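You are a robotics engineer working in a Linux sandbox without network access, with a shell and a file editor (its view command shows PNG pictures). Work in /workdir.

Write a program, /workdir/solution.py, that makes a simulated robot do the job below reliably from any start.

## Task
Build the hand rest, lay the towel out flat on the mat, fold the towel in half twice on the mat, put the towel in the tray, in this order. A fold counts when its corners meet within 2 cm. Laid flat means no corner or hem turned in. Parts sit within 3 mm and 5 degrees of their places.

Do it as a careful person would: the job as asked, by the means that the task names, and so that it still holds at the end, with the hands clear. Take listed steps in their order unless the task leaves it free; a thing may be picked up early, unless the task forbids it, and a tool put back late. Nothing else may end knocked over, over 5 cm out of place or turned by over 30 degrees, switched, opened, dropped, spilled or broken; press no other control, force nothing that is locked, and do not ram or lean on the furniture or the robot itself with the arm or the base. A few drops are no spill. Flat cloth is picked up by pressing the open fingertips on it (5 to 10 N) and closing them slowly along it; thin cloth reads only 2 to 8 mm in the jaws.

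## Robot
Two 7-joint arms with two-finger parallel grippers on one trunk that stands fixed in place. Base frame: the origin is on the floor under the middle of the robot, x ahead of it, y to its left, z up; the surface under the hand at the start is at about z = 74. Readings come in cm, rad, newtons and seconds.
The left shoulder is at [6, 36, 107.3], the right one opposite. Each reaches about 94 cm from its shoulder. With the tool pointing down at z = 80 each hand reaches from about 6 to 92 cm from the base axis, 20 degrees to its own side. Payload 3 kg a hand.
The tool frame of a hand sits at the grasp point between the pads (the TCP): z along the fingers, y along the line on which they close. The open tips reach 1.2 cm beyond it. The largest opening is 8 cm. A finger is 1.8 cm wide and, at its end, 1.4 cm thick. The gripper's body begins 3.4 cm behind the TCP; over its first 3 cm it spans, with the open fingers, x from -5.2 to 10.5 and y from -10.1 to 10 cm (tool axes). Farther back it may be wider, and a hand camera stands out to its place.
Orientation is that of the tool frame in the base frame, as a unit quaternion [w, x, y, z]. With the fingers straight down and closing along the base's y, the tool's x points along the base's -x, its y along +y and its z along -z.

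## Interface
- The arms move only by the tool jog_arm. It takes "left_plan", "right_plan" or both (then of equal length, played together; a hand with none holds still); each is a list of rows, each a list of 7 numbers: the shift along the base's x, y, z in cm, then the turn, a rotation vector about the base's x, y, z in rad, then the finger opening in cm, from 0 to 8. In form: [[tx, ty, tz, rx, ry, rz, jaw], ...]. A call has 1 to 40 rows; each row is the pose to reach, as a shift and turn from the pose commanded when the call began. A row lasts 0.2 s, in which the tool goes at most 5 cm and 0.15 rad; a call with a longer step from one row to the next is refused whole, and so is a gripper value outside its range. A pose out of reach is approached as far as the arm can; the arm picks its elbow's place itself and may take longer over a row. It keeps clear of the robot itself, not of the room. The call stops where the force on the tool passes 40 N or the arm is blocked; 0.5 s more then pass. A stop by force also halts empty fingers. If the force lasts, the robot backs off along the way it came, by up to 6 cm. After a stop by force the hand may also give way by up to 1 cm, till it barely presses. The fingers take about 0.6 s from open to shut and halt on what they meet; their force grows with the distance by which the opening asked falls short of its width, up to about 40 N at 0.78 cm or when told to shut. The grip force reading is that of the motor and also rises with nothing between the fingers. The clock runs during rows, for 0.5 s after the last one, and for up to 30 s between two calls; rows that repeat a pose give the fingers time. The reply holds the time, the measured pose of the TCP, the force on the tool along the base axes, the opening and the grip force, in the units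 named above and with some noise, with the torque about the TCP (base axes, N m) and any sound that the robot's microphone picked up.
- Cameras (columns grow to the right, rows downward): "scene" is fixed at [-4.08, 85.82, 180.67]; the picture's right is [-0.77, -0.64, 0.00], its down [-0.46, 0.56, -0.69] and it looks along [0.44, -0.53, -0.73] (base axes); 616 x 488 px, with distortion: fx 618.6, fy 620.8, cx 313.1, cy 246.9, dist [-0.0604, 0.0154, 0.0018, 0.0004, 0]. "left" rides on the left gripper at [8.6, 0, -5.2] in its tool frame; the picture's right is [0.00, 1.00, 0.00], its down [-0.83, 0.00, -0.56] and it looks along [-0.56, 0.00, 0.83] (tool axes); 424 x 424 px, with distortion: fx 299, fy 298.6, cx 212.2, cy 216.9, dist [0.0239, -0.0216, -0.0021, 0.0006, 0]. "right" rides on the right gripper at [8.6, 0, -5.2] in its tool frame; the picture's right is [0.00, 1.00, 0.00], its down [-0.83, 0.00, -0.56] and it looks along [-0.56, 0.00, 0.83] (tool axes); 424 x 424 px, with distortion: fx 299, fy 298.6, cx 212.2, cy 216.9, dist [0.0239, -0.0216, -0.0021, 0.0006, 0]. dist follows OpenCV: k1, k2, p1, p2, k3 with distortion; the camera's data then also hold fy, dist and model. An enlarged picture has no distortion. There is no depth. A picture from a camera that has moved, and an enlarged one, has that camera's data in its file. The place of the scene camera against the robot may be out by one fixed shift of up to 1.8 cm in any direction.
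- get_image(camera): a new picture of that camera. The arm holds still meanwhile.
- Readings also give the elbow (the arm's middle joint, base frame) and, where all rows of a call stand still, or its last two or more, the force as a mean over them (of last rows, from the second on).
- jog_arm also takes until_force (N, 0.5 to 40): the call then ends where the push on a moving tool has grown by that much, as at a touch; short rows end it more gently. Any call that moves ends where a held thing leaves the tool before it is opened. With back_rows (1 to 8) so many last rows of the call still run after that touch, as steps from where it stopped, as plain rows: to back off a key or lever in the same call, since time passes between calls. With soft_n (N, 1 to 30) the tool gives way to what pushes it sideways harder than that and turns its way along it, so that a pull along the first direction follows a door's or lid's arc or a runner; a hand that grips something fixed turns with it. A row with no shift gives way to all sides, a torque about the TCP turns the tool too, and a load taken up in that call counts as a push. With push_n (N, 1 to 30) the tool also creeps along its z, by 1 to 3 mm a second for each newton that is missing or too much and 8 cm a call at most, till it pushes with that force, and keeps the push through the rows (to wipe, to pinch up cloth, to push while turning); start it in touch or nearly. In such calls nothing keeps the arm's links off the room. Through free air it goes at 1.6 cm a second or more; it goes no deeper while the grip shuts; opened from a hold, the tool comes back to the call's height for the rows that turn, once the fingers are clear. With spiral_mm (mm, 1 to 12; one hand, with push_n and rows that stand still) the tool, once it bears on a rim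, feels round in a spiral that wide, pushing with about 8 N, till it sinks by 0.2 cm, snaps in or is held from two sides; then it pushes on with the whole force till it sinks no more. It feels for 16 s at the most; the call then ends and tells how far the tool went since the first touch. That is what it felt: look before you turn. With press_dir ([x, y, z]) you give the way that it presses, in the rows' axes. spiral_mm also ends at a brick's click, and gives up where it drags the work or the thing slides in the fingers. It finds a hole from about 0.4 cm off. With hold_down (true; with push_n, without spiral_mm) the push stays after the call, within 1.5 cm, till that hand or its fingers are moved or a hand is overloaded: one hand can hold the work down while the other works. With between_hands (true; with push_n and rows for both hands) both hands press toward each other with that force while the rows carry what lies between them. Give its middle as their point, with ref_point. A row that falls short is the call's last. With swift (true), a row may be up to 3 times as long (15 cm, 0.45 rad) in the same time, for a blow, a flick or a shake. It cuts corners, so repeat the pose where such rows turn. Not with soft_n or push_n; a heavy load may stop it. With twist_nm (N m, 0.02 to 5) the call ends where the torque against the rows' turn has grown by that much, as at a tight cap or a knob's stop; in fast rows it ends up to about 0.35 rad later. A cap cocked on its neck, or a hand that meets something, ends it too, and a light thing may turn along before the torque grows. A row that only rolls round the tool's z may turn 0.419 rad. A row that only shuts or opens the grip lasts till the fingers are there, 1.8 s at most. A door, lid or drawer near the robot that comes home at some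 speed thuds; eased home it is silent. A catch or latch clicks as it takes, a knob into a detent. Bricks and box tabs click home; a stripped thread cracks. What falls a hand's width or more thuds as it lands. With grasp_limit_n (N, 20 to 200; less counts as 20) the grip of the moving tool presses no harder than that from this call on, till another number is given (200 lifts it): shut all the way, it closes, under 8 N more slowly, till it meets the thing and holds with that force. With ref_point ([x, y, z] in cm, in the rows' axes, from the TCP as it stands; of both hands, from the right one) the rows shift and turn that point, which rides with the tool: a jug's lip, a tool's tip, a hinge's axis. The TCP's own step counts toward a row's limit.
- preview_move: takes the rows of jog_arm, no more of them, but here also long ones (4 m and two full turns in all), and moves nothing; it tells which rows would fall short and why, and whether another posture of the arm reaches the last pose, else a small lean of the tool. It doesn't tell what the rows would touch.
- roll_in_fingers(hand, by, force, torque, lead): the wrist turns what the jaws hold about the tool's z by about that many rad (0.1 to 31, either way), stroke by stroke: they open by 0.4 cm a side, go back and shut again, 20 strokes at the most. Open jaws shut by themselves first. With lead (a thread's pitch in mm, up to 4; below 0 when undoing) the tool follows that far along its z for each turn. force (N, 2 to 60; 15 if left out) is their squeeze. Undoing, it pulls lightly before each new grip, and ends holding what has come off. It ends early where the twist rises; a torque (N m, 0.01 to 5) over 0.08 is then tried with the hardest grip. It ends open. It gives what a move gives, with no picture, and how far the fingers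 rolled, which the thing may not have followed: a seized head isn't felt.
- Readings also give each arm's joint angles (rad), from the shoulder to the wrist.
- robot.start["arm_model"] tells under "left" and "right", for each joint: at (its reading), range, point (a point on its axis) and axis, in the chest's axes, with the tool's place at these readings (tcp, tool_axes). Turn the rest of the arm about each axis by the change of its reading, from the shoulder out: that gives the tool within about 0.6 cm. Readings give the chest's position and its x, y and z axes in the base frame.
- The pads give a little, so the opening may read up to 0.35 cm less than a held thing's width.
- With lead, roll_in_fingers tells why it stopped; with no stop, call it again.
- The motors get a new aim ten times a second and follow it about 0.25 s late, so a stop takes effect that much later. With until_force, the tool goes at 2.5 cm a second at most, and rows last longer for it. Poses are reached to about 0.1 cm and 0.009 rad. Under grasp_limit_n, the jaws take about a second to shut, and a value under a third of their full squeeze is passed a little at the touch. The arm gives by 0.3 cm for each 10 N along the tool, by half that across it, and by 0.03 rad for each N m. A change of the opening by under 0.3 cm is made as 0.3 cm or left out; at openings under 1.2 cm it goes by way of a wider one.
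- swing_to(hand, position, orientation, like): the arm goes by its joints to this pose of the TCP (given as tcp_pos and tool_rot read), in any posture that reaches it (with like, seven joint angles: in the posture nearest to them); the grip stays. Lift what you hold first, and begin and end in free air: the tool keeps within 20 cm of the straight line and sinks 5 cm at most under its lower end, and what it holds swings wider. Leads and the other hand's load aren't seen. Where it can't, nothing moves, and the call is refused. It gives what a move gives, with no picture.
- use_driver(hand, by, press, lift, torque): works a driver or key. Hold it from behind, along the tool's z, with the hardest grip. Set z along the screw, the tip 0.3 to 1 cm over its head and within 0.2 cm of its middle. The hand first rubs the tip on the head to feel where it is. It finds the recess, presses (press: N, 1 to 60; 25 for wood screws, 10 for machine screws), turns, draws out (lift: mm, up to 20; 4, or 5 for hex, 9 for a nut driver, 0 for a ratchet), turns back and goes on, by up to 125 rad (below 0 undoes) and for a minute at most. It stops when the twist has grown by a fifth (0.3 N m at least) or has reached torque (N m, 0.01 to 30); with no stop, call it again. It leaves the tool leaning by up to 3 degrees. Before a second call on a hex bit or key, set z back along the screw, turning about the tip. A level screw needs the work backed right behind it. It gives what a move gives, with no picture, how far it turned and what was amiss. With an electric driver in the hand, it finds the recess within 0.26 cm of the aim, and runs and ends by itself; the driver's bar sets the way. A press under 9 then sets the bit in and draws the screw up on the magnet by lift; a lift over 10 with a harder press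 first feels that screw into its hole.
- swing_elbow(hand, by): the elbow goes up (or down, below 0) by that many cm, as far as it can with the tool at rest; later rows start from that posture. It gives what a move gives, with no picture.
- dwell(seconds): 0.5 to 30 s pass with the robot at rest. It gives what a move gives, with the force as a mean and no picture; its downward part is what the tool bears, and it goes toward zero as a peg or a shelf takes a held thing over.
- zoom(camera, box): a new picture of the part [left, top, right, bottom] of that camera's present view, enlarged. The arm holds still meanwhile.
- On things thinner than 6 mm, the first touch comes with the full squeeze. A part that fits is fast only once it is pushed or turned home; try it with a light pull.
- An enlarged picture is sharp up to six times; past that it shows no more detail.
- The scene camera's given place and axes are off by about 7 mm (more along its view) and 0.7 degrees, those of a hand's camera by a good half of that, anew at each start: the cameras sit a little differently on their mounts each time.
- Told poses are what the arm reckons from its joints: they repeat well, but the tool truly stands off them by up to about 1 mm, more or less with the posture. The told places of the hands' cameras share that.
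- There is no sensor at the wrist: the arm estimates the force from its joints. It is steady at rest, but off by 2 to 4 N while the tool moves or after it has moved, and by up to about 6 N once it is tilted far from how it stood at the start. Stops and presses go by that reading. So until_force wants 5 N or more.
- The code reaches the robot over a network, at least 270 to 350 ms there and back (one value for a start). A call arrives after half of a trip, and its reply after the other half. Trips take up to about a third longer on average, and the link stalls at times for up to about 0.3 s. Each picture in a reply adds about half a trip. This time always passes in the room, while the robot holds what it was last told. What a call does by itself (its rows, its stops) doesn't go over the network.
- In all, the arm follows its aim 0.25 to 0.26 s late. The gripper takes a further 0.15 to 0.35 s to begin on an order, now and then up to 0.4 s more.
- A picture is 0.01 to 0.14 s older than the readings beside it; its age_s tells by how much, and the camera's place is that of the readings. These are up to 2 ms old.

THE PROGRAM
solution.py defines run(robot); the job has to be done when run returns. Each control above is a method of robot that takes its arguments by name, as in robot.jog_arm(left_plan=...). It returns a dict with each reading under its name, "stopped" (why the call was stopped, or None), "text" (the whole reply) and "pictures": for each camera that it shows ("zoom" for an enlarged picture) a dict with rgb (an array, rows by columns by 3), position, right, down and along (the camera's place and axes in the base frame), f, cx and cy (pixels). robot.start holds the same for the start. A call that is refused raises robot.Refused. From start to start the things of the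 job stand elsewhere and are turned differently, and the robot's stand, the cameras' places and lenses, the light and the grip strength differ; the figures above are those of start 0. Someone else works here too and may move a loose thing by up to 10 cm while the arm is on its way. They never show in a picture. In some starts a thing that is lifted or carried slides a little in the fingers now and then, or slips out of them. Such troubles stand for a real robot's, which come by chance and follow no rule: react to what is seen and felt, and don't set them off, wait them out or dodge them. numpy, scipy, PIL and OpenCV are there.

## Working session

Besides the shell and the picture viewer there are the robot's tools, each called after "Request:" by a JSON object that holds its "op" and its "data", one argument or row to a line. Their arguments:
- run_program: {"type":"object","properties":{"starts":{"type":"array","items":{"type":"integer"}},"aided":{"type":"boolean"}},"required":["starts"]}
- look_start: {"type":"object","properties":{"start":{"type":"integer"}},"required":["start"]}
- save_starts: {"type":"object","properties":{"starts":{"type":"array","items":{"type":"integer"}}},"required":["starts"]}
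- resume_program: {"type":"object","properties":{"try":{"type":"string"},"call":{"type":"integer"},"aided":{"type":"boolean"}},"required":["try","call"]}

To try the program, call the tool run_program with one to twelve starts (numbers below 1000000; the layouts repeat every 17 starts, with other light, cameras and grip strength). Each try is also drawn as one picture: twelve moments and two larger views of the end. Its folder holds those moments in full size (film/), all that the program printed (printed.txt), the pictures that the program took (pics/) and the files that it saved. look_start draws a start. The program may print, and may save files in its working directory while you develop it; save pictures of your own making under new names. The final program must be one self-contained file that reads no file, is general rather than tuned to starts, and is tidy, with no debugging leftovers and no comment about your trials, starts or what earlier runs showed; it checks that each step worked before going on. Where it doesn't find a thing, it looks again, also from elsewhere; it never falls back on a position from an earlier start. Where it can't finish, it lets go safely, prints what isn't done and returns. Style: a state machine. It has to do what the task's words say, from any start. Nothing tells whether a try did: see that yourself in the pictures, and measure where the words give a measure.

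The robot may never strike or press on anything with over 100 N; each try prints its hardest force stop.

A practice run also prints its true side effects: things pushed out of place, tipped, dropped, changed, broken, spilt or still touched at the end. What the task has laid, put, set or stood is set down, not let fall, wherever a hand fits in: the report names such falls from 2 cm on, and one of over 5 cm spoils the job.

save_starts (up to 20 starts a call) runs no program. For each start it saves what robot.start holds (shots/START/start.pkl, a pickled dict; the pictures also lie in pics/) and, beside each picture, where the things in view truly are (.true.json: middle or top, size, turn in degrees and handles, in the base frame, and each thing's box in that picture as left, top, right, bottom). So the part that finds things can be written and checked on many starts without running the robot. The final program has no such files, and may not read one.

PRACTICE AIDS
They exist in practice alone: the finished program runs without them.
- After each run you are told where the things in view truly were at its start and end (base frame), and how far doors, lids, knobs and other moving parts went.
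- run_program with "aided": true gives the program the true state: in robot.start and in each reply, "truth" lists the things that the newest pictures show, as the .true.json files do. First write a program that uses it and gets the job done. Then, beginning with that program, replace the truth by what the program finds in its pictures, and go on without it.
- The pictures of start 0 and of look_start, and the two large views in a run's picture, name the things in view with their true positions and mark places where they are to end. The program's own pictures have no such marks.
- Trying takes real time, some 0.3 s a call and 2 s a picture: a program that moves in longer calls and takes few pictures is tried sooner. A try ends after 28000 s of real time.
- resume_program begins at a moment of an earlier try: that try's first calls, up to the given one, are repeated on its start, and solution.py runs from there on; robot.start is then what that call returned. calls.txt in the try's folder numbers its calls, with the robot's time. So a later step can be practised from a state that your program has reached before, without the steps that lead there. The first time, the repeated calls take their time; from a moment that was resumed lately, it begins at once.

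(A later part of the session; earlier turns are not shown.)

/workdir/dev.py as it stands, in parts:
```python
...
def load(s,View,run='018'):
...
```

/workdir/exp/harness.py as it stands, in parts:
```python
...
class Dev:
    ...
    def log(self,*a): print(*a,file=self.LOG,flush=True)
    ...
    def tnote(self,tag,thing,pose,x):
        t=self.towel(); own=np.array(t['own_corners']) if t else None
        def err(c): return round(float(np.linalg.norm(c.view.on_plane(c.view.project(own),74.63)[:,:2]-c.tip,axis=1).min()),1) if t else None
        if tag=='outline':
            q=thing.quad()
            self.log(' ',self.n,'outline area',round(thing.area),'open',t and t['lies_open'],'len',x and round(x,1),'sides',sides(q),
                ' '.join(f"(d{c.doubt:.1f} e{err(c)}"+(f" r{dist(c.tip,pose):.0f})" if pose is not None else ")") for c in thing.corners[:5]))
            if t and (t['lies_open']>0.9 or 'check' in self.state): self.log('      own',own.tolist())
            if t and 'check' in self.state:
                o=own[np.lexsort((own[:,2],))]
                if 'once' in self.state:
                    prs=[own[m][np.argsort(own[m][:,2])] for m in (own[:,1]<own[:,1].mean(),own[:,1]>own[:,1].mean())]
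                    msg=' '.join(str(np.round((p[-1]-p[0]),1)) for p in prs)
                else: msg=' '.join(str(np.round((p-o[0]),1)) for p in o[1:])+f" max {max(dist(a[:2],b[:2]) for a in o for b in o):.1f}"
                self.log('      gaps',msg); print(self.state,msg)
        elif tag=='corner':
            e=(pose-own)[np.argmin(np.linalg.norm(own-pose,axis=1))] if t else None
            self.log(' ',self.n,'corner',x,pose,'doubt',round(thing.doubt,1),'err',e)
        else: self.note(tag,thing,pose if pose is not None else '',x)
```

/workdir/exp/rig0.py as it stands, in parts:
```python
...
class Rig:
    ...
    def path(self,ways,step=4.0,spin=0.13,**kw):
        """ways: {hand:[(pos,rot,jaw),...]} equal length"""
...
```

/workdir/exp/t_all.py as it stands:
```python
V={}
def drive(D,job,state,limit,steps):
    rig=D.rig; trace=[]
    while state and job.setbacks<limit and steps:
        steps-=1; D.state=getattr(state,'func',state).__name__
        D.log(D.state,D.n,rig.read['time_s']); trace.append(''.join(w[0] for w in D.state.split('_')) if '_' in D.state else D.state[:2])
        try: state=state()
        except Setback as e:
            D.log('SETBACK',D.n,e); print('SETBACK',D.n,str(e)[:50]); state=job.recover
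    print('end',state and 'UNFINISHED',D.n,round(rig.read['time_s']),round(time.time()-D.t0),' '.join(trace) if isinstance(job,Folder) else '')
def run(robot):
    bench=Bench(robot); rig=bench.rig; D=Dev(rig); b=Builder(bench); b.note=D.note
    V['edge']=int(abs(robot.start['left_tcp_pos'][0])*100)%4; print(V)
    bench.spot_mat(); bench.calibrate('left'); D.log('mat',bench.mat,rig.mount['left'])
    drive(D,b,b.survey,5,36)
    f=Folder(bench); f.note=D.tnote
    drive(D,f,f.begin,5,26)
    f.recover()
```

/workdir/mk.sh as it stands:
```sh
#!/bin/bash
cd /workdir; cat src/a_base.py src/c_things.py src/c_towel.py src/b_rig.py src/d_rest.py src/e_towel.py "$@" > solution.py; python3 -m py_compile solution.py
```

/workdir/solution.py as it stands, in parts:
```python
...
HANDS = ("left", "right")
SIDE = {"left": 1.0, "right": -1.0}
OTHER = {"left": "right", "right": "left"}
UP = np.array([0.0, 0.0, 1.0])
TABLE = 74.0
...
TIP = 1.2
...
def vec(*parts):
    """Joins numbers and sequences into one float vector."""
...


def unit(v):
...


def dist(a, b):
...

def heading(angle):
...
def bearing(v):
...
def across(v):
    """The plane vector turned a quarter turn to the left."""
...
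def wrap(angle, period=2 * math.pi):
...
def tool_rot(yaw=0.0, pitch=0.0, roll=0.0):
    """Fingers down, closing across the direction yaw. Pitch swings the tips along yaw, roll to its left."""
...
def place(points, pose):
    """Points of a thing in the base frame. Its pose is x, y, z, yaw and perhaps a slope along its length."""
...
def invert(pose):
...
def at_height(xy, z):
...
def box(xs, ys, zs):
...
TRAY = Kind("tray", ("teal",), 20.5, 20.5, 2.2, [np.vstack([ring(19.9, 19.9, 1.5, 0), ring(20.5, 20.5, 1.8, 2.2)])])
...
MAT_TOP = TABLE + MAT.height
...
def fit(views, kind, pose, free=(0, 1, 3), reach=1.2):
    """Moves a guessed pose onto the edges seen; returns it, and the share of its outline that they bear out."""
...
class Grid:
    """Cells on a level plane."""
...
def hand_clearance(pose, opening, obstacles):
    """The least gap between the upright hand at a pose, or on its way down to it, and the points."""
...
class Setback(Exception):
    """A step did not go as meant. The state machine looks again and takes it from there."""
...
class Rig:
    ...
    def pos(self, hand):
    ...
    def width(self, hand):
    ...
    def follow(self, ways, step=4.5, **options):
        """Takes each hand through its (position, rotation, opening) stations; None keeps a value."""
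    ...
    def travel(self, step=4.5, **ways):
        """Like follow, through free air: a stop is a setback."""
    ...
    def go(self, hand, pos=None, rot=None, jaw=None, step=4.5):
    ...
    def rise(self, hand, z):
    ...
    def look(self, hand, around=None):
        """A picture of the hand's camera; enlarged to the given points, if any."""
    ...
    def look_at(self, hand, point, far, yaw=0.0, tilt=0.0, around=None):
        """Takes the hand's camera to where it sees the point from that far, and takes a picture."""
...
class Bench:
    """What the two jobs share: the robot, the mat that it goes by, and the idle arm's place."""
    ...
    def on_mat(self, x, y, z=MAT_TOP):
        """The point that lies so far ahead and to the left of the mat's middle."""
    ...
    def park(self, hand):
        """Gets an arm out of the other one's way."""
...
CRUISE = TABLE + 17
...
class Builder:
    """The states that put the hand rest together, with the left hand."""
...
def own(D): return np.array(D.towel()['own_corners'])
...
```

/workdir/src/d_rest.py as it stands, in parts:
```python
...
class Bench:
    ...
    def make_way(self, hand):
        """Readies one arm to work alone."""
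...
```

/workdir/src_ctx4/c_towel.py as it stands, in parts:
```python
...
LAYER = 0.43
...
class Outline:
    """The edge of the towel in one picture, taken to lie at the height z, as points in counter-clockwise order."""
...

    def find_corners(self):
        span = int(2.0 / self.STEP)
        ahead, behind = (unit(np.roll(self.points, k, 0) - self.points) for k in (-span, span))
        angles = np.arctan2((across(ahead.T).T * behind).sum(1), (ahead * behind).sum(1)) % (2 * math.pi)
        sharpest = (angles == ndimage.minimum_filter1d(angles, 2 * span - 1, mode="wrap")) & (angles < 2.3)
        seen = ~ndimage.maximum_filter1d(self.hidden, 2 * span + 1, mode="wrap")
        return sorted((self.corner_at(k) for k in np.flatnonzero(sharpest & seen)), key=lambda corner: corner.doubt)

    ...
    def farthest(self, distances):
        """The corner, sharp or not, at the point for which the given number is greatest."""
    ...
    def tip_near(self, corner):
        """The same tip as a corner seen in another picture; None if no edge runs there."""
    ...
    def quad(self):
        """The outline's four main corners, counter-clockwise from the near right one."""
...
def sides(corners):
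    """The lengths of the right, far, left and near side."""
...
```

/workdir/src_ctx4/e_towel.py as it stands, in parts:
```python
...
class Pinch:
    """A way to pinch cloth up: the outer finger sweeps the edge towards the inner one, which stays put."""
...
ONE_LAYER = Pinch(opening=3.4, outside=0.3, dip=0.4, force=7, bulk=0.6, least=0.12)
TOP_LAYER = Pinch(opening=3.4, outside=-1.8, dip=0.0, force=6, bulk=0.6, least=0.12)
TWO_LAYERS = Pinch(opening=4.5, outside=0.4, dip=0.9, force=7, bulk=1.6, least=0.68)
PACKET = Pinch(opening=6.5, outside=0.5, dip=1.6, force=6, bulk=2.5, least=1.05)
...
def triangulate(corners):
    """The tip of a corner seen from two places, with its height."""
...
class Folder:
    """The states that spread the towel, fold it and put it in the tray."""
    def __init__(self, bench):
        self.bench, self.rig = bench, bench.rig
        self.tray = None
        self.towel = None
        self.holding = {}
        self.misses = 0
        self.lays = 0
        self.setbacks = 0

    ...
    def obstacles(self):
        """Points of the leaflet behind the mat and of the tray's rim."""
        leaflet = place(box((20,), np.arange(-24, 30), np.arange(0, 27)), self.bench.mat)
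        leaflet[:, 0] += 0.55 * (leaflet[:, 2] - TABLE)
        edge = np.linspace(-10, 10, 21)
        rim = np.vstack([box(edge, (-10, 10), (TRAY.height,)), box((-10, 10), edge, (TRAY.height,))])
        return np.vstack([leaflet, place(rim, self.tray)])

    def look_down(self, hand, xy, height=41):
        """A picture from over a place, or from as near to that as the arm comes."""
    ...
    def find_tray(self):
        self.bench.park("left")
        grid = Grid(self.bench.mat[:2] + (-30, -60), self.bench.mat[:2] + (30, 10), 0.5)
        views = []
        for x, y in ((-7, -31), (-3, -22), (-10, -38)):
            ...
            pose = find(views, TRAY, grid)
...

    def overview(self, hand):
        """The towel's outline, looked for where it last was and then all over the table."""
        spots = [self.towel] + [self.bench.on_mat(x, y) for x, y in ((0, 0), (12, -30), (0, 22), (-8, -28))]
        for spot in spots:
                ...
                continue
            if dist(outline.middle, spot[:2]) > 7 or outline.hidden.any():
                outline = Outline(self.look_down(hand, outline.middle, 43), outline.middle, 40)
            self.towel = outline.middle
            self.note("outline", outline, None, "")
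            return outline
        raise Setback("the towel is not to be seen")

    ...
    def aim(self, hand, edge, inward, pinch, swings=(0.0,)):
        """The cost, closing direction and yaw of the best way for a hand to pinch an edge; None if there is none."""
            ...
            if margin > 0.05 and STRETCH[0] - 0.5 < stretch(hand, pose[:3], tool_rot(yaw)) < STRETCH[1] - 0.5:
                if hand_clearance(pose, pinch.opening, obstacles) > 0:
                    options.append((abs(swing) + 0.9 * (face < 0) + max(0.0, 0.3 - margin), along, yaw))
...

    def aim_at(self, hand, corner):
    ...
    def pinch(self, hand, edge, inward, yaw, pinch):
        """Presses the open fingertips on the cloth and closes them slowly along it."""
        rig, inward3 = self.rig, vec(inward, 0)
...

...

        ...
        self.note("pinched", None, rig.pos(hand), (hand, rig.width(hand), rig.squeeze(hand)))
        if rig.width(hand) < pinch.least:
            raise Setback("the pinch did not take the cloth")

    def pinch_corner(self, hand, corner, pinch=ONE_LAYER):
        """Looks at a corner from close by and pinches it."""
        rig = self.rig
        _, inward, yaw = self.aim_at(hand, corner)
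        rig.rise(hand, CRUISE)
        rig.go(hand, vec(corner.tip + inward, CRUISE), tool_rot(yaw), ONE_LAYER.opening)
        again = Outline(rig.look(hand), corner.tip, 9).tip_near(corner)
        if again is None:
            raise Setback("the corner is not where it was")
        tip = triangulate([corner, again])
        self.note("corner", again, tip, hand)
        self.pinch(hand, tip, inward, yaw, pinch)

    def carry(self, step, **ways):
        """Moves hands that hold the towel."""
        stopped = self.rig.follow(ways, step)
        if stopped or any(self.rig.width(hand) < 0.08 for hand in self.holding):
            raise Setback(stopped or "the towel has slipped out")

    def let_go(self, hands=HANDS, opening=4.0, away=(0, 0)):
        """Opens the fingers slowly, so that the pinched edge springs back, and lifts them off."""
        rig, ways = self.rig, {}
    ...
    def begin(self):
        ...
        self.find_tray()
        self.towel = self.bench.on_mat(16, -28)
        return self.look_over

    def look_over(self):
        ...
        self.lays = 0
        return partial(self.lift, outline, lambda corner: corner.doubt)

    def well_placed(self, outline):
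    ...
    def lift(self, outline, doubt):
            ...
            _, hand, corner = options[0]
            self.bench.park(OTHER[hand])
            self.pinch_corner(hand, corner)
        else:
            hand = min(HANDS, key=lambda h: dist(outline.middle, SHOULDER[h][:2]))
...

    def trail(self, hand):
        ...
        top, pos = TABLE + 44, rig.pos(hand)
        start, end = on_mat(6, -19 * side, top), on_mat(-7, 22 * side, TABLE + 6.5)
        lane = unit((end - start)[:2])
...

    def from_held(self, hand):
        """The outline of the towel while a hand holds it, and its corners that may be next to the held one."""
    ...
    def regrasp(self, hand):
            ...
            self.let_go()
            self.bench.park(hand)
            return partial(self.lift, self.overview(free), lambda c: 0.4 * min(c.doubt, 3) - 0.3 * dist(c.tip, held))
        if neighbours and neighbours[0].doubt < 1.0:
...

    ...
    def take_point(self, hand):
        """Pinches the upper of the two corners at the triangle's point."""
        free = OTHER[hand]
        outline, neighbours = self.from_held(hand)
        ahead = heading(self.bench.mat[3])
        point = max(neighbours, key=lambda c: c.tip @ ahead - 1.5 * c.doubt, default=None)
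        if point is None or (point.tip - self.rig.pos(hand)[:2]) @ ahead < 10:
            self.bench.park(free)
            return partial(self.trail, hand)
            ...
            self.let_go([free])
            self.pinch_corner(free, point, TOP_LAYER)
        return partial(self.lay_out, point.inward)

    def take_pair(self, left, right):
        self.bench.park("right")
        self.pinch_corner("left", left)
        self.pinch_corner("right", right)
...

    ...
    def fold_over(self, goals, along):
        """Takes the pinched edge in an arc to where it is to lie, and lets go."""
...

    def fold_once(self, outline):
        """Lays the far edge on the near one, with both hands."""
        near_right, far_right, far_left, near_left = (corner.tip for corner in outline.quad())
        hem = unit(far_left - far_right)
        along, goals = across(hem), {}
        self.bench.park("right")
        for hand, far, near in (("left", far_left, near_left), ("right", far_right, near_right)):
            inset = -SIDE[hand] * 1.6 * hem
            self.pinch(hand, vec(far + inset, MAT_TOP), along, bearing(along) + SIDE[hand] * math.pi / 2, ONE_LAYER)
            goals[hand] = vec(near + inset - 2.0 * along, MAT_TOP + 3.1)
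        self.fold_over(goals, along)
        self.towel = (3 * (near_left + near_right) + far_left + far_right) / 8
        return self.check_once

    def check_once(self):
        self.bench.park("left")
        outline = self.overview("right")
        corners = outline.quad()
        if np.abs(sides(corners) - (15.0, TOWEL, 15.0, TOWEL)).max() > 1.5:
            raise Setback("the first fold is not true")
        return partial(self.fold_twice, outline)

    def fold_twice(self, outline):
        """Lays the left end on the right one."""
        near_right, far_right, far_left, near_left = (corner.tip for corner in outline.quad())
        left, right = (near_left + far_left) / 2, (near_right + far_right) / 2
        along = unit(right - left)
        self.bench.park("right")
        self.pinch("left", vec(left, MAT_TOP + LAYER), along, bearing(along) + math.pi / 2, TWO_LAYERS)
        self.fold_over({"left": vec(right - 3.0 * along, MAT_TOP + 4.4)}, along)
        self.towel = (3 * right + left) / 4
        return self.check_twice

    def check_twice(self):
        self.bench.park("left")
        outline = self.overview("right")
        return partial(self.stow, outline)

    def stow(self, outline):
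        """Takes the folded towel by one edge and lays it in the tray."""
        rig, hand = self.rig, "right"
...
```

```bash
cd /workdir && python3 - <<'E'
def sub(f,a,b,n=1):
    s=open(f).read(); assert s.count(a)>=1,(f,a); open(f,'w').write(s.replace(a,b) if n==0 else s.replace(a,b,n))
f='src/e_towel.py'
sub(f,'''        self.holding = {}
''','''        self.holding = {}
        self.reached = self.begin
''')
sub(f,'''        edge = np.linspace(-10, 10, 21)
        rim = np.vstack([box(edge, (-10, 10), (TRAY.height,)), box((-10, 10), edge, (TRAY.height,))])
''','''        edge = np.linspace(-TRAY.length / 2, TRAY.length / 2, 21)
        rim = np.vstack([box(edge, edge[::20], (TRAY.height,)), box(edge[::20], edge, (TRAY.height,))])
''')
sub(f,'''        self.bench.park("left")
        grid = Grid(self.bench.mat[:2] + (-30, -60)''','''        self.bench.make_way("right")
        grid = Grid(self.bench.mat[:2] + (-30, -60)''')
sub(f,'''        spots = [self.towel] +''','''        self.bench.make_way(hand)
        spots = [self.towel] +''')
sub(f,'''            if dist(outline.middle, spot[:2]) > 7 or outline.hidden.any():
                outline = Outline(self.look_down(hand, outline.middle, 43), outline.middle, 40)
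''','''            if dist(outline.middle, spot[:2]) > 7 or outline.hidden.any():
                outline = Outline(self.look_down(hand, outline.middle, 43), outline.middle, 40)
            if outline.hidden.any():
                self.bench.park(hand)
                outline = Outline(self.look_down(hand, outline.middle, 45), outline.middle, 40)
''')
sub(f,'''hand_clearance(pose, pinch.opening, obstacles) > 0:''','''hand_clearance(pose, pinch.opening, obstacles) > 0.4:''')
sub(f,'''        """Presses the open fingertips on the cloth and closes them slowly along it."""''','''        """Presses the open fingertips on the cloth and closes them slowly along it; returns whether it is held."""''')
sub(f,'''        if rig.width(hand) < pinch.least:
            raise Setback("the pinch did not take the cloth")

    def pinch_corner(self, hand, corner, pinch=ONE_LAYER):
        """Looks at a corner from close by and pinches it."""
        rig = self.rig
        _, inward, yaw = self.aim_at(hand, corner)
        rig.rise(hand, CRUISE)
        rig.go(hand, vec(corner.tip + inward, CRUISE), tool_rot(yaw), ONE_LAYER.opening)
        again = Outline(rig.look(hand), corner.tip, 9).tip_near(corner)
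        if again is None:
            raise Setback("the corner is not where it was")
        tip = triangulate([corner, again])
        self.note("corner", again, tip, hand)
        self.pinch(hand, tip, inward, yaw, pinch)
''','''        if rig.width(hand) < pinch.least:
            self.let_go([hand])
        return hand in self.holding

    def pinch_corner(self, hand, corner, pinches=(ONE_LAYER, FURTHER_IN)):
        """Looks at a corner from close by and pinches it, in one way after another till it is held."""
        rig = self.rig
        _, inward, yaw = self.aim_at(hand, corner)
        for pinch in pinches:
            rig.rise(hand, CRUISE)
            rig.go(hand, vec(corner.tip + inward, CRUISE), tool_rot(yaw), pinch.opening)
            again = Outline(rig.look(hand), corner.tip, 9).tip_near(corner)
            if again is None:
                raise Setback("the corner is not where it was")
            tip = triangulate([corner, again]) if pinch is pinches[0] else vec(again.tip, MAT_TOP + LAYER)
            self.note("corner", again, tip, hand)
            if self.pinch(hand, tip, inward, yaw, pinch):
                return
        raise Setback("the pinch did not take the corner")

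    def pinch_edge(self, hand, edge, inward, yaw, pinch):
        if not self.pinch(hand, edge, inward, yaw, pinch):
            raise Setback("the pinch did not take the edge")
''')
sub(f,'''TOP_LAYER = Pinch(''','''FURTHER_IN = Pinch(opening=4.0, outside=-1.2, dip=0.0, force=8, bulk=0.6, least=0.12)
TOP_LAYER = Pinch(''')
sub(f,'''        self.towel = self.bench.on_mat(16, -28)
        return self.look_over
''','''        self.towel = self.bench.on_mat(16, -28)
        return self.look_over
''')
sub(f,'''        self.bench.park("left")
        outline = self.overview("right")
        if lies_flat''','''        self.reached = self.look_over
        outline = self.overview("right")
        if lies_flat''')
sub(f,'''        return partial(self.lift, outline, lambda corner: corner.doubt)
''','''        return partial(self.lift, outline, lambda corner: corner.doubt * (outline.span(corner.tip) < 36))
''')
sub('src/c_towel.py','''    def find_corners(self):''','''    def span(self, point):
        """How far from a point the towel reaches."""
        return float(np.linalg.norm(self.points - point, axis=1).max())

    def find_corners(self):''')
sub(f,'''            self.bench.park(OTHER[hand])
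            self.pinch_corner(hand, corner)
''','''            self.bench.make_way(hand)
            self.pinch_corner(hand, corner)
''')
sub(f,'''            self.bench.park(OTHER[hand])
            self.pinch(hand, vec(spot''','''            self.bench.make_way(hand)
            self.pinch_edge(hand, vec(spot''')
sub(f,'on_mat(6, -19 * side, top), on_mat(-7, 22 * side','on_mat(9, -16 * side, top), on_mat(-8, 22 * side')
sub(f,'''            self.bench.park(hand)
            return partial(self.lift, self.overview(free)''','''            return partial(self.lift, self.overview(free)''')
sub(f,'''        free = OTHER[hand]
        outline, neighbours = self.from_held(hand)
        ahead = heading(self.bench.mat[3])
        point = max(neighbours, key=lambda c: c.tip @ ahead - 1.5 * c.doubt, default=None)
        if point is None or (point.tip - self.rig.pos(hand)[:2]) @ ahead < 10:
''','''        free, held, ahead = OTHER[hand], self.rig.pos(hand)[:2], heading(self.bench.mat[3])
        outline, neighbours = self.from_held(hand)
        point = max(neighbours, key=lambda c: c.tip @ ahead - 1.5 * c.doubt, default=None)
        if point is None or (point.tip - held) @ ahead < 10:
            point = outline.farthest(outline.points @ ahead)
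        if not (22 < dist(point.tip, held) < 31 and (point.tip - held) @ ahead > 10 and self.aim_at(free, point)):
''')
sub(f,'''            self.pinch_corner(free, point, TOP_LAYER)''','''            self.pinch_corner(free, point, [TOP_LAYER])''')
sub(f,'''        self.bench.park("right")
        self.pinch_corner("left", left)''','''        self.bench.make_way("left")
        self.pinch_corner("left", left)''')
s=open(f).read()
i=s.index('    def fold_once(self, outline):')
s=s[:i]+'''    def fold_once(self, outline):
        """Lays the far edge on the near one, with both hands."""
        near_right, far_right, far_left, near_left = (corner.tip for corner in outline.quad())
        hem = unit(far_left - far_right)
        along, goals = across(hem), {}
        self.bench.make_way("left")
        for hand, far, near in (("left", far_left, near_left), ("right", far_right, near_right)):
            inset = -SIDE[hand] * V["inset"] * hem
            self.pinch_edge(hand, vec(far + inset, MAT_TOP), along, bearing(along) + SIDE[hand] * math.pi / 2, ONE_LAYER)
            goals[hand] = vec(near + inset - 2.5 * along, MAT_TOP + 3.1)
        self.fold_over(goals, along)
        self.towel = (3 * (near_left + near_right) + far_left + far_right) / 8
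        return self.check_once

    def check_once(self):
        self.reached = self.check_once
        outline = self.overview("right")
        if np.abs(sides(outline.quad()) - (14.7, 29.9, 14.7, 29.9)).max() > 1.1:
            return self.look_over
        return partial(self.fold_twice, outline)

    def fold_twice(self, outline):
        """Lays the left end on the right one."""
        near_right, far_right, far_left, near_left = (corner.tip for corner in outline.quad())
        left, right = (near_left + far_left) / 2, (near_right + far_right) / 2
        along = unit(right - left)
        self.bench.make_way("left")
        self.pinch_edge("left", vec(left, MAT_TOP + LAYER), along, bearing(along) + math.pi / 2, Pinch(V["open"], 0.4, 0.85, 7, 1.6, 0.68))
        self.fold_over({"left": vec(right - (V["open"] - 0.3) * along, MAT_TOP + 4.4)}, along)
        self.towel = (3 * right + left) / 4
        return partial(self.smooth, right, along)

    def stroke(self, start, along, length, height):
        """Strokes the top layer towards its open edge with the open fingertips."""
        first = vec(start, MAT_TOP + TIP + height)
        last = first + vec(along * length, 0)
        self.rig.rise("left", CRUISE)
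        self.rig.travel(3.0, left=[(first + 6 * UP, tool_rot(bearing(along)), 6.0), (first + 2 * UP,)])
        self.rig.travel(1.0, left=[(first,), (last,), (last + 2 * UP,)])

    def smooth(self, right, along):
        rig = self.rig
        for k in range(4):
            middle = vec(right - 7 * along, MAT_TOP + 1.5)
            rig.rise("left", CRUISE)
            rig.go("left", jaw=8.0)
            rig.look_at("left", middle + vec(along * 3, 0), 28, bearing(along), 0.0, middle + box((-11, 11), (-11, 11), (0,)))
            short = self.note("packet", right, along, k)
            if k == 3 or k and short < 0.6:
                break
            if k == 0:
                self.stroke(right - 11.5 * along, along, 7.0, 2.1)
            else:
                self.stroke(right - (4.5 + 2 * short) * along, along, short + 0.5, V["height"])
        return self.check_twice

    def check_twice(self):
        self.reached = self.check_twice
        self.find_tray()
        outline = self.overview("right")
        if np.abs(sides(outline.quad()) - 15.2).max() > 1.8:
            return self.check_once
        return partial(self.stow, outline)

    def stow(self, outline):
        """Takes the folded towel by its open edge and lays it in the tray."""
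        rig, hand = self.rig, "right"
        near, far = (corner.tip for corner in outline.quad()[:2])
        edge = (near + far) / 2
        _, inward, yaw = self.aim(hand, edge, across(unit(far - near)), PACKET)
        self.pinch_edge(hand, vec(edge, MAT_TOP + 4 * LAYER), inward, yaw, PACKET)
        start, swing = rig.pos(hand), wrap(self.tray[3] - bearing(inward), math.pi / 2)
        back, floor = vec(heading(bearing(inward) + swing), 0), self.tray[:3] + 0.4 * UP
        rot = tool_rot(yaw + swing)
        lifting = [(start + vec(inward * x, z),) for x, z in ((1.5, 3.5), (8, 11), (10, 18))]
        self.carry(1.5, **{hand: lifting + [(floor + 9 * back + 20 * UP, rot)]})
        self.note("found", TRAY, *fit([rig.look(hand)], TRAY, self.tray))
        self.carry(1.5, **{hand: [(floor + x * back + z * UP,) for x, z in ((7, 14), (-3, 4.6), (-5, 2.6))]})
        self.towel = self.tray[:2]
        self.let_go(HANDS, 5.5)
        return self.check_stowed

    def check_stowed(self):
        outline = self.overview("right")
        self.note("tray", None, place(at_height([c.tip for c in outline.quad()], TABLE), invert(self.tray))[:, :2].ravel(), "")
        return None

    def recover(self):
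        rig = self.rig
        self.setbacks += 1
        held = [hand for hand in self.holding if rig.width(hand) > 0.08]
        if held and rig.pos(held[0])[2] > TABLE + 8:
            middle = np.mean([rig.pos(hand) for hand in self.holding], 0)
            shift = self.bench.on_mat(-4, 0, TABLE + 8) - middle
            rig.follow({hand: [(rig.pos(hand) + shift, tool_rot(rig.yaw(hand)))] for hand in self.holding}, 2.0)
            self.towel = self.bench.on_mat(0, 0)
        self.let_go()
        for hand in HANDS:
            self.bench.park(hand)
        return self.reached

    def note(self, *a):
        pass

'''
open(f,'w').write(s)
h='exp/harness.py'
sub(h,'''        elif tag=='corner':''','''        elif tag=='packet':
            right,along=thing,pose; o=own[self.ids] if x else None
            if not x:
                o=own[np.argsort(own[:,2])]; self.ids=np.argsort(own[:,2])
            ax=np.array([-along,across(along)]); rel=lambda p:vec(ax@(p[:2]-o[0][:2]),p[2]-o[0][2]).round(1)
            msg=' '.join(str(rel(p)) for p in o[1:]); self.log(' ',self.n,'packet',x,msg,'ref',right.round(2).tolist(),along.round(4).tolist())
            self.last=f"p{x} {msg}"
            if x<2: print(self.last)
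            return (rel(o[3])[0]+min(rel(o[2])[0],rel(o[3])[0]))/2
        elif tag=='corner':''')
sub(h,'''D.log(D.state,D.n,rig.read['time_s']);''','''D.log(D.state,D.n,rig.read['time_s'],'q3',*[rig.read[h+'_joint angles'][2] for h in HANDS]);''')
open('exp/t_all.py','w').write('''def run(robot):
    bench=Bench(robot); rig=bench.rig; D=Dev(rig); b=Builder(bench); b.note=D.note
    k=int(abs(robot.start['left_tcp_pos'][0])*100)
    V.update(inset=(1.6,4.2)[k%2],open=(4.5,6.0)[k//2%2],height=(1.6,1.8)[k//4%2]); print(*V.values())
    drive(D,b,b.begin,6,40)
    f=Folder(bench); f.note=D.tnote
    drive(D,f,f.begin,8,45)
    f.recover()
''')
E
./mk.sh exp/harness.py exp/t_all.py; python3 -m pyflakes solution.py | head; cat tmp/fake2.py | head -60
```

```text
exec(open('/workdir/tmp/fake.py').read().split('for mat in')[0])
def show(t,rig): print(t,[(h[0],rig.pos(h).round(1).tolist(),L.split_rot(h,rig.rot(h)).round(1).tolist()) for h in L.HANDS])
for mat in ((48.5,-12.6),(53.5,7.4)):
    rb=Robot(); b=L.Bench(rb); b.mat=L.vec(mat,74,0); f=L.Folder(b); f.tray=L.vec(b.on_mat(-7,-31,74),0); rig=b.rig
    for h in L.HANDS:
        s=L.SIDE[h]; o=L.OTHER[h]
        b.park('left'); b.park('right'); a=f.aim(h,b.on_mat(3,0),L.vec(0,1),L.ONE_LAYER); f.pinch(h,b.on_mat(3,0),a[1],a[2],L.ONE_LAYER); f.trail(h); show('trail',rig)
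        p=b.on_mat(4,-13*s); a=f.aim(o,p,L.unit(L.vec(-.3,s)),L.ONE_LAYER); f.pinch(o,p,a[1],a[2],L.ONE_LAYER); f.lay_triangle(o); show('tri',rig)
        p=b.on_mat(9,2); a=f.aim(h,p,L.vec(-1,0),L.ONE_LAYER); f.pinch(h,p,a[1],a[2],L.ONE_LAYER); show('pt',rig); f.lay_out(a[1]); show('lay',rig)
    class O:
        def quad(s): return [L.Corner(b.on_mat(x,y)[:2],0,0,0,0,0,0) for x,y in ((-16,-15),(-1,-15),(-1,0),(-16,0))]
    f.find_tray=lambda:0
    for k in range(4):
        L.V['edge']=k; f.stow(O()); show('stow',rig)Traceback (most recent call last):
  File "<stdin>", line 233, in <module>
  File "<stdin>", line 2, in sub
AssertionError: ('exp/harness.py', "D.log(D.state,D.n,rig.read['time_s']);")
python3.13: No module named pyflakes
```

```bash
cd /workdir && python3 - <<'E'
def sub(f,a,b,n=1):
    s=open(f).read(); assert s.count(a)>=1,(f,a); open(f,'w').write(s.replace(a,b) if n==0 else s.replace(a,b,n))
h='exp/harness.py'
sub(h,'''D.log(D.state,D.n,rig.read['time_s']); ''' if 0 else '''D.log(D.state,D.n,rig.read['time_s'])''','''D.log(D.state,D.n,rig.read['time_s'],'q3',*[rig.read[h+'_joint angles'][2] for h in HANDS])''')
E
grep -n "D.log(D.state" exp/harness.py; cat exp/t_all.py; cat tmp/fake.py
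```

```text
V={}
def drive(D,job,state,limit,steps):
    rig=D.rig; trace=[]
    while state and job.setbacks<limit and steps:
        steps-=1; D.state=getattr(state,'func',state).__name__
        D.log(D.state,D.n,rig.read['time_s']); trace.append(''.join(w[0] for w in D.state.split('_')) if '_' in D.state else D.state[:2])
        try: state=state()
        except Setback as e:
            D.log('SETBACK',D.n,e); print('SETBACK',D.n,str(e)[:50]); state=job.recover
    print('end',state and 'UNFINISHED',D.n,round(rig.read['time_s']),round(time.time()-D.t0),' '.join(trace) if isinstance(job,Folder) else '')
def run(robot):
    bench=Bench(robot); rig=bench.rig; D=Dev(rig); b=Builder(bench); b.note=D.note
    V['edge']=int(abs(robot.start['left_tcp_pos'][0])*100)%4; print(V)
    bench.spot_mat(); bench.calibrate('left'); D.log('mat',bench.mat,rig.mount['left'])
    drive(D,b,b.survey,5,36)
    f=Folder(bench); f.note=D.tnote
    drive(D,f,f.begin,5,26)
    f.recover()
# dry run of the motion code against a perfect kinematic stub
import sys,pickle; sys.path.insert(0,'/workdir')
import numpy as np, solution as L
from scipy.spatial.transform import Rotation as R
class Robot:
    class Refused(Exception): pass
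    def __init__(s): s.start=pickle.load(open('/workdir/shots/6/start.pkl','rb')); s.r=dict(s.start); s.rows=0
    def jog_arm(s,**k):
        for h in L.HANDS:
            p=k.get(h+'_plan')
            if not p: continue
            p=np.array(p); assert len(p)<=40; s.rows+=len(p); prev=np.zeros(7)
            for r in p:
                assert L.dist(r[:3],prev[:3])<5 and np.linalg.norm(L.rotvec(L.turn(r[3:6])@L.turn(prev[3:6]).T))<0.15,(r,prev); prev=r
            w,x,y,z=s.r[h+'_tool_rot']; q=(R.from_rotvec(p[-1,3:6])*R.from_quat([x,y,z,w])).as_quat()
            s.r[h+'_tool_rot']=[q[3],*q[:3]]; s.r[h+'_tcp_pos']=list(s.r[h+'_tcp_pos']+p[-1,:3]); s.r[h+'_gripper_width']=max(p[-1,6],0.9)
        s.r['stopped']='touch' if k.get('until_force') and len(k)==2 else None; return dict(s.r)
np.set_printoptions(precision=2,suppress=True)
for mat in ((48.5,-12.6),(53.5,7.4)):
    rb=Robot(); b=L.Bench(rb); b.mat=L.vec(mat,74,0); f=L.Folder(b); f.tray=L.vec(b.on_mat(-7,-31,74),0); rig=b.rig
    for h in L.HANDS:
      for k in range(3):
        b.park('left'); b.park('right'); f.pinch(h,b.on_mat(3,0),L.vec(0,1),0.0,L.ONE_LAYER); n=rb.rows; f.trail(h); print(h,rb.rows-n,rig.pos(h),L.split_rot(h,rig.rot(h)),round(L.stretch(h,rig.pos(h),rig.rot(h)),1)); f.let_go()
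    for way in (1,-1):
        for h in L.HANDS:
            s=L.SIDE[h]; inw=L.unit(L.vec(-way,-s)); a=f.aim(h,b.on_mat(14.7*way-1.2,14.7*s),inw,L.ONE_LAYER,(0.0,-0.35,0.35,-0.7,0.7)); print(h,way,a)
            f.pinch(h,b.on_mat(14.7*way-1.2,14.7*s),a[1],a[2],L.ONE_LAYER)
        f.lay_out(way); print([(rig.pos(h),L.split_rot(h,rig.rot(h))) for h in L.HANDS])Traceback (most recent call last):
  File "<stdin>", line 4, in <module>
  File "<stdin>", line 2, in sub
AssertionError: ('exp/harness.py', "D.log(D.state,D.n,rig.read['time_s'])")
```

```bash
cd /workdir && sed -n '1,/^    print(.end/p' exp/t_all.py >> exp/harness.py && python3 - <<'E'
def sub(f,a,b,n=1):
    s=open(f).read(); assert s.count(a)>=1,(f,a); open(f,'w').write(s.replace(a,b) if n==0 else s.replace(a,b,n))
h='exp/harness.py'
sub(h,'''D.log(D.state,D.n,rig.read['time_s'])''','''D.log(D.state,D.n,rig.read['time_s'],'q3',*[rig.read[h+'_joint angles'][2] for h in HANDS])''')
open('exp/t_all.py','w').write('''def run(robot):
    bench=Bench(robot); rig=bench.rig; D=Dev(rig); b=Builder(bench); b.note=D.note
    k=int(abs(robot.start['left_tcp_pos'][0])*100)
    V.update(inset=(1.6,4.2)[k%2],open=(4.5,6.0)[k//2%2],height=(1.6,1.8)[k//4%2]); print(*V.values())
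    drive(D,b,b.begin,6,40)
    f=Folder(bench); f.note=D.tnote
    drive(D,f,f.begin,8,45)
    f.recover()
''')
E
./mk.sh exp/harness.py exp/t_all.py; cat > tmp/undef.py <<'E'
import ast,sys,builtins,symtable
src=open('/workdir/solution.py').read(); t=symtable.symtable(src,'s','exec'); g={s.get_name() for s in t.get_symbols() if s.is_assigned() or s.is_imported() or s.is_namespace()}
used=set()
def walk(x):
    for s in x.get_symbols():
        if s.is_referenced() and (s.is_global() or x is t):
            used.add(s.get_name())
            if s.get_name() not in g and not hasattr(builtins,s.get_name()): print('undefined',s.get_name(),x.get_name())
        if x is not t and x.get_type()=='function' and s.is_local() and not s.is_referenced() and not s.is_parameter() and s.get_name()!='_' and not any(s.get_name() in [y.get_name() for y in c.get_symbols()] for c in x.get_children()): print('unused local',s.get_name(),x.get_name())
    for c in x.get_children(): walk(c)
walk(t); print('unused globals',g-used)
tree=ast.parse(src); attrs={n.attr for n in ast.walk(tree) if isinstance(n,ast.Attribute) and isinstance(n.ctx,ast.Load)}
defs={f.name for c in tree.body if isinstance(c,ast.ClassDef) for f in c.body if isinstance(f,ast.FunctionDef)}
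print('unused methods',defs-attrs-{'__init__'})
E
python3 tmp/undef.py; python3 - <<'E'
import pickle,glob,os
for s in range(17):
    p=f'/workdir/shots/{s}/start.pkl'
    if os.path.exists(p):
        k=int(abs(pickle.load(open(p,'rb'))['left_tcp_pos'][0])*100); print(s,k%2,k//2%2,k//4%2,end=' | ')
E
```

```text
unused local corner ring
unused local other silhouette
unused local lines sharpen
unused local pose calibrate
unused local middle find_fallen_leg
unused local base follow
unused local shift survey
unused local outward grasp_for
unused local on_mat put_aside
unused local half lay_triangle
unused local path lay_triangle
unused local half lay_out
unused local path lay_out
unused local goal fold_over
unused local start fold_over
unused local yaw fold_over
unused local start stow
unused local shift recover
unused globals {'run', 'TWO_LAYERS'}
unused methods set()
0 0 1 1 | 1 1 0 0 | 2 0 1 1 | 3 1 0 0 | 4 1 1 0 | 5 1 1 0 | 6 0 0 1 | 7 1 1 0 | 8 0 0 1 | 9 1 0 0 | 10 0 0 1 | 11 1 0 1 | 12 0 0 1 | 13 1 0 0 | 14 1 0 0 | 15 1 1 0 | 16 0 0 1 | 
```

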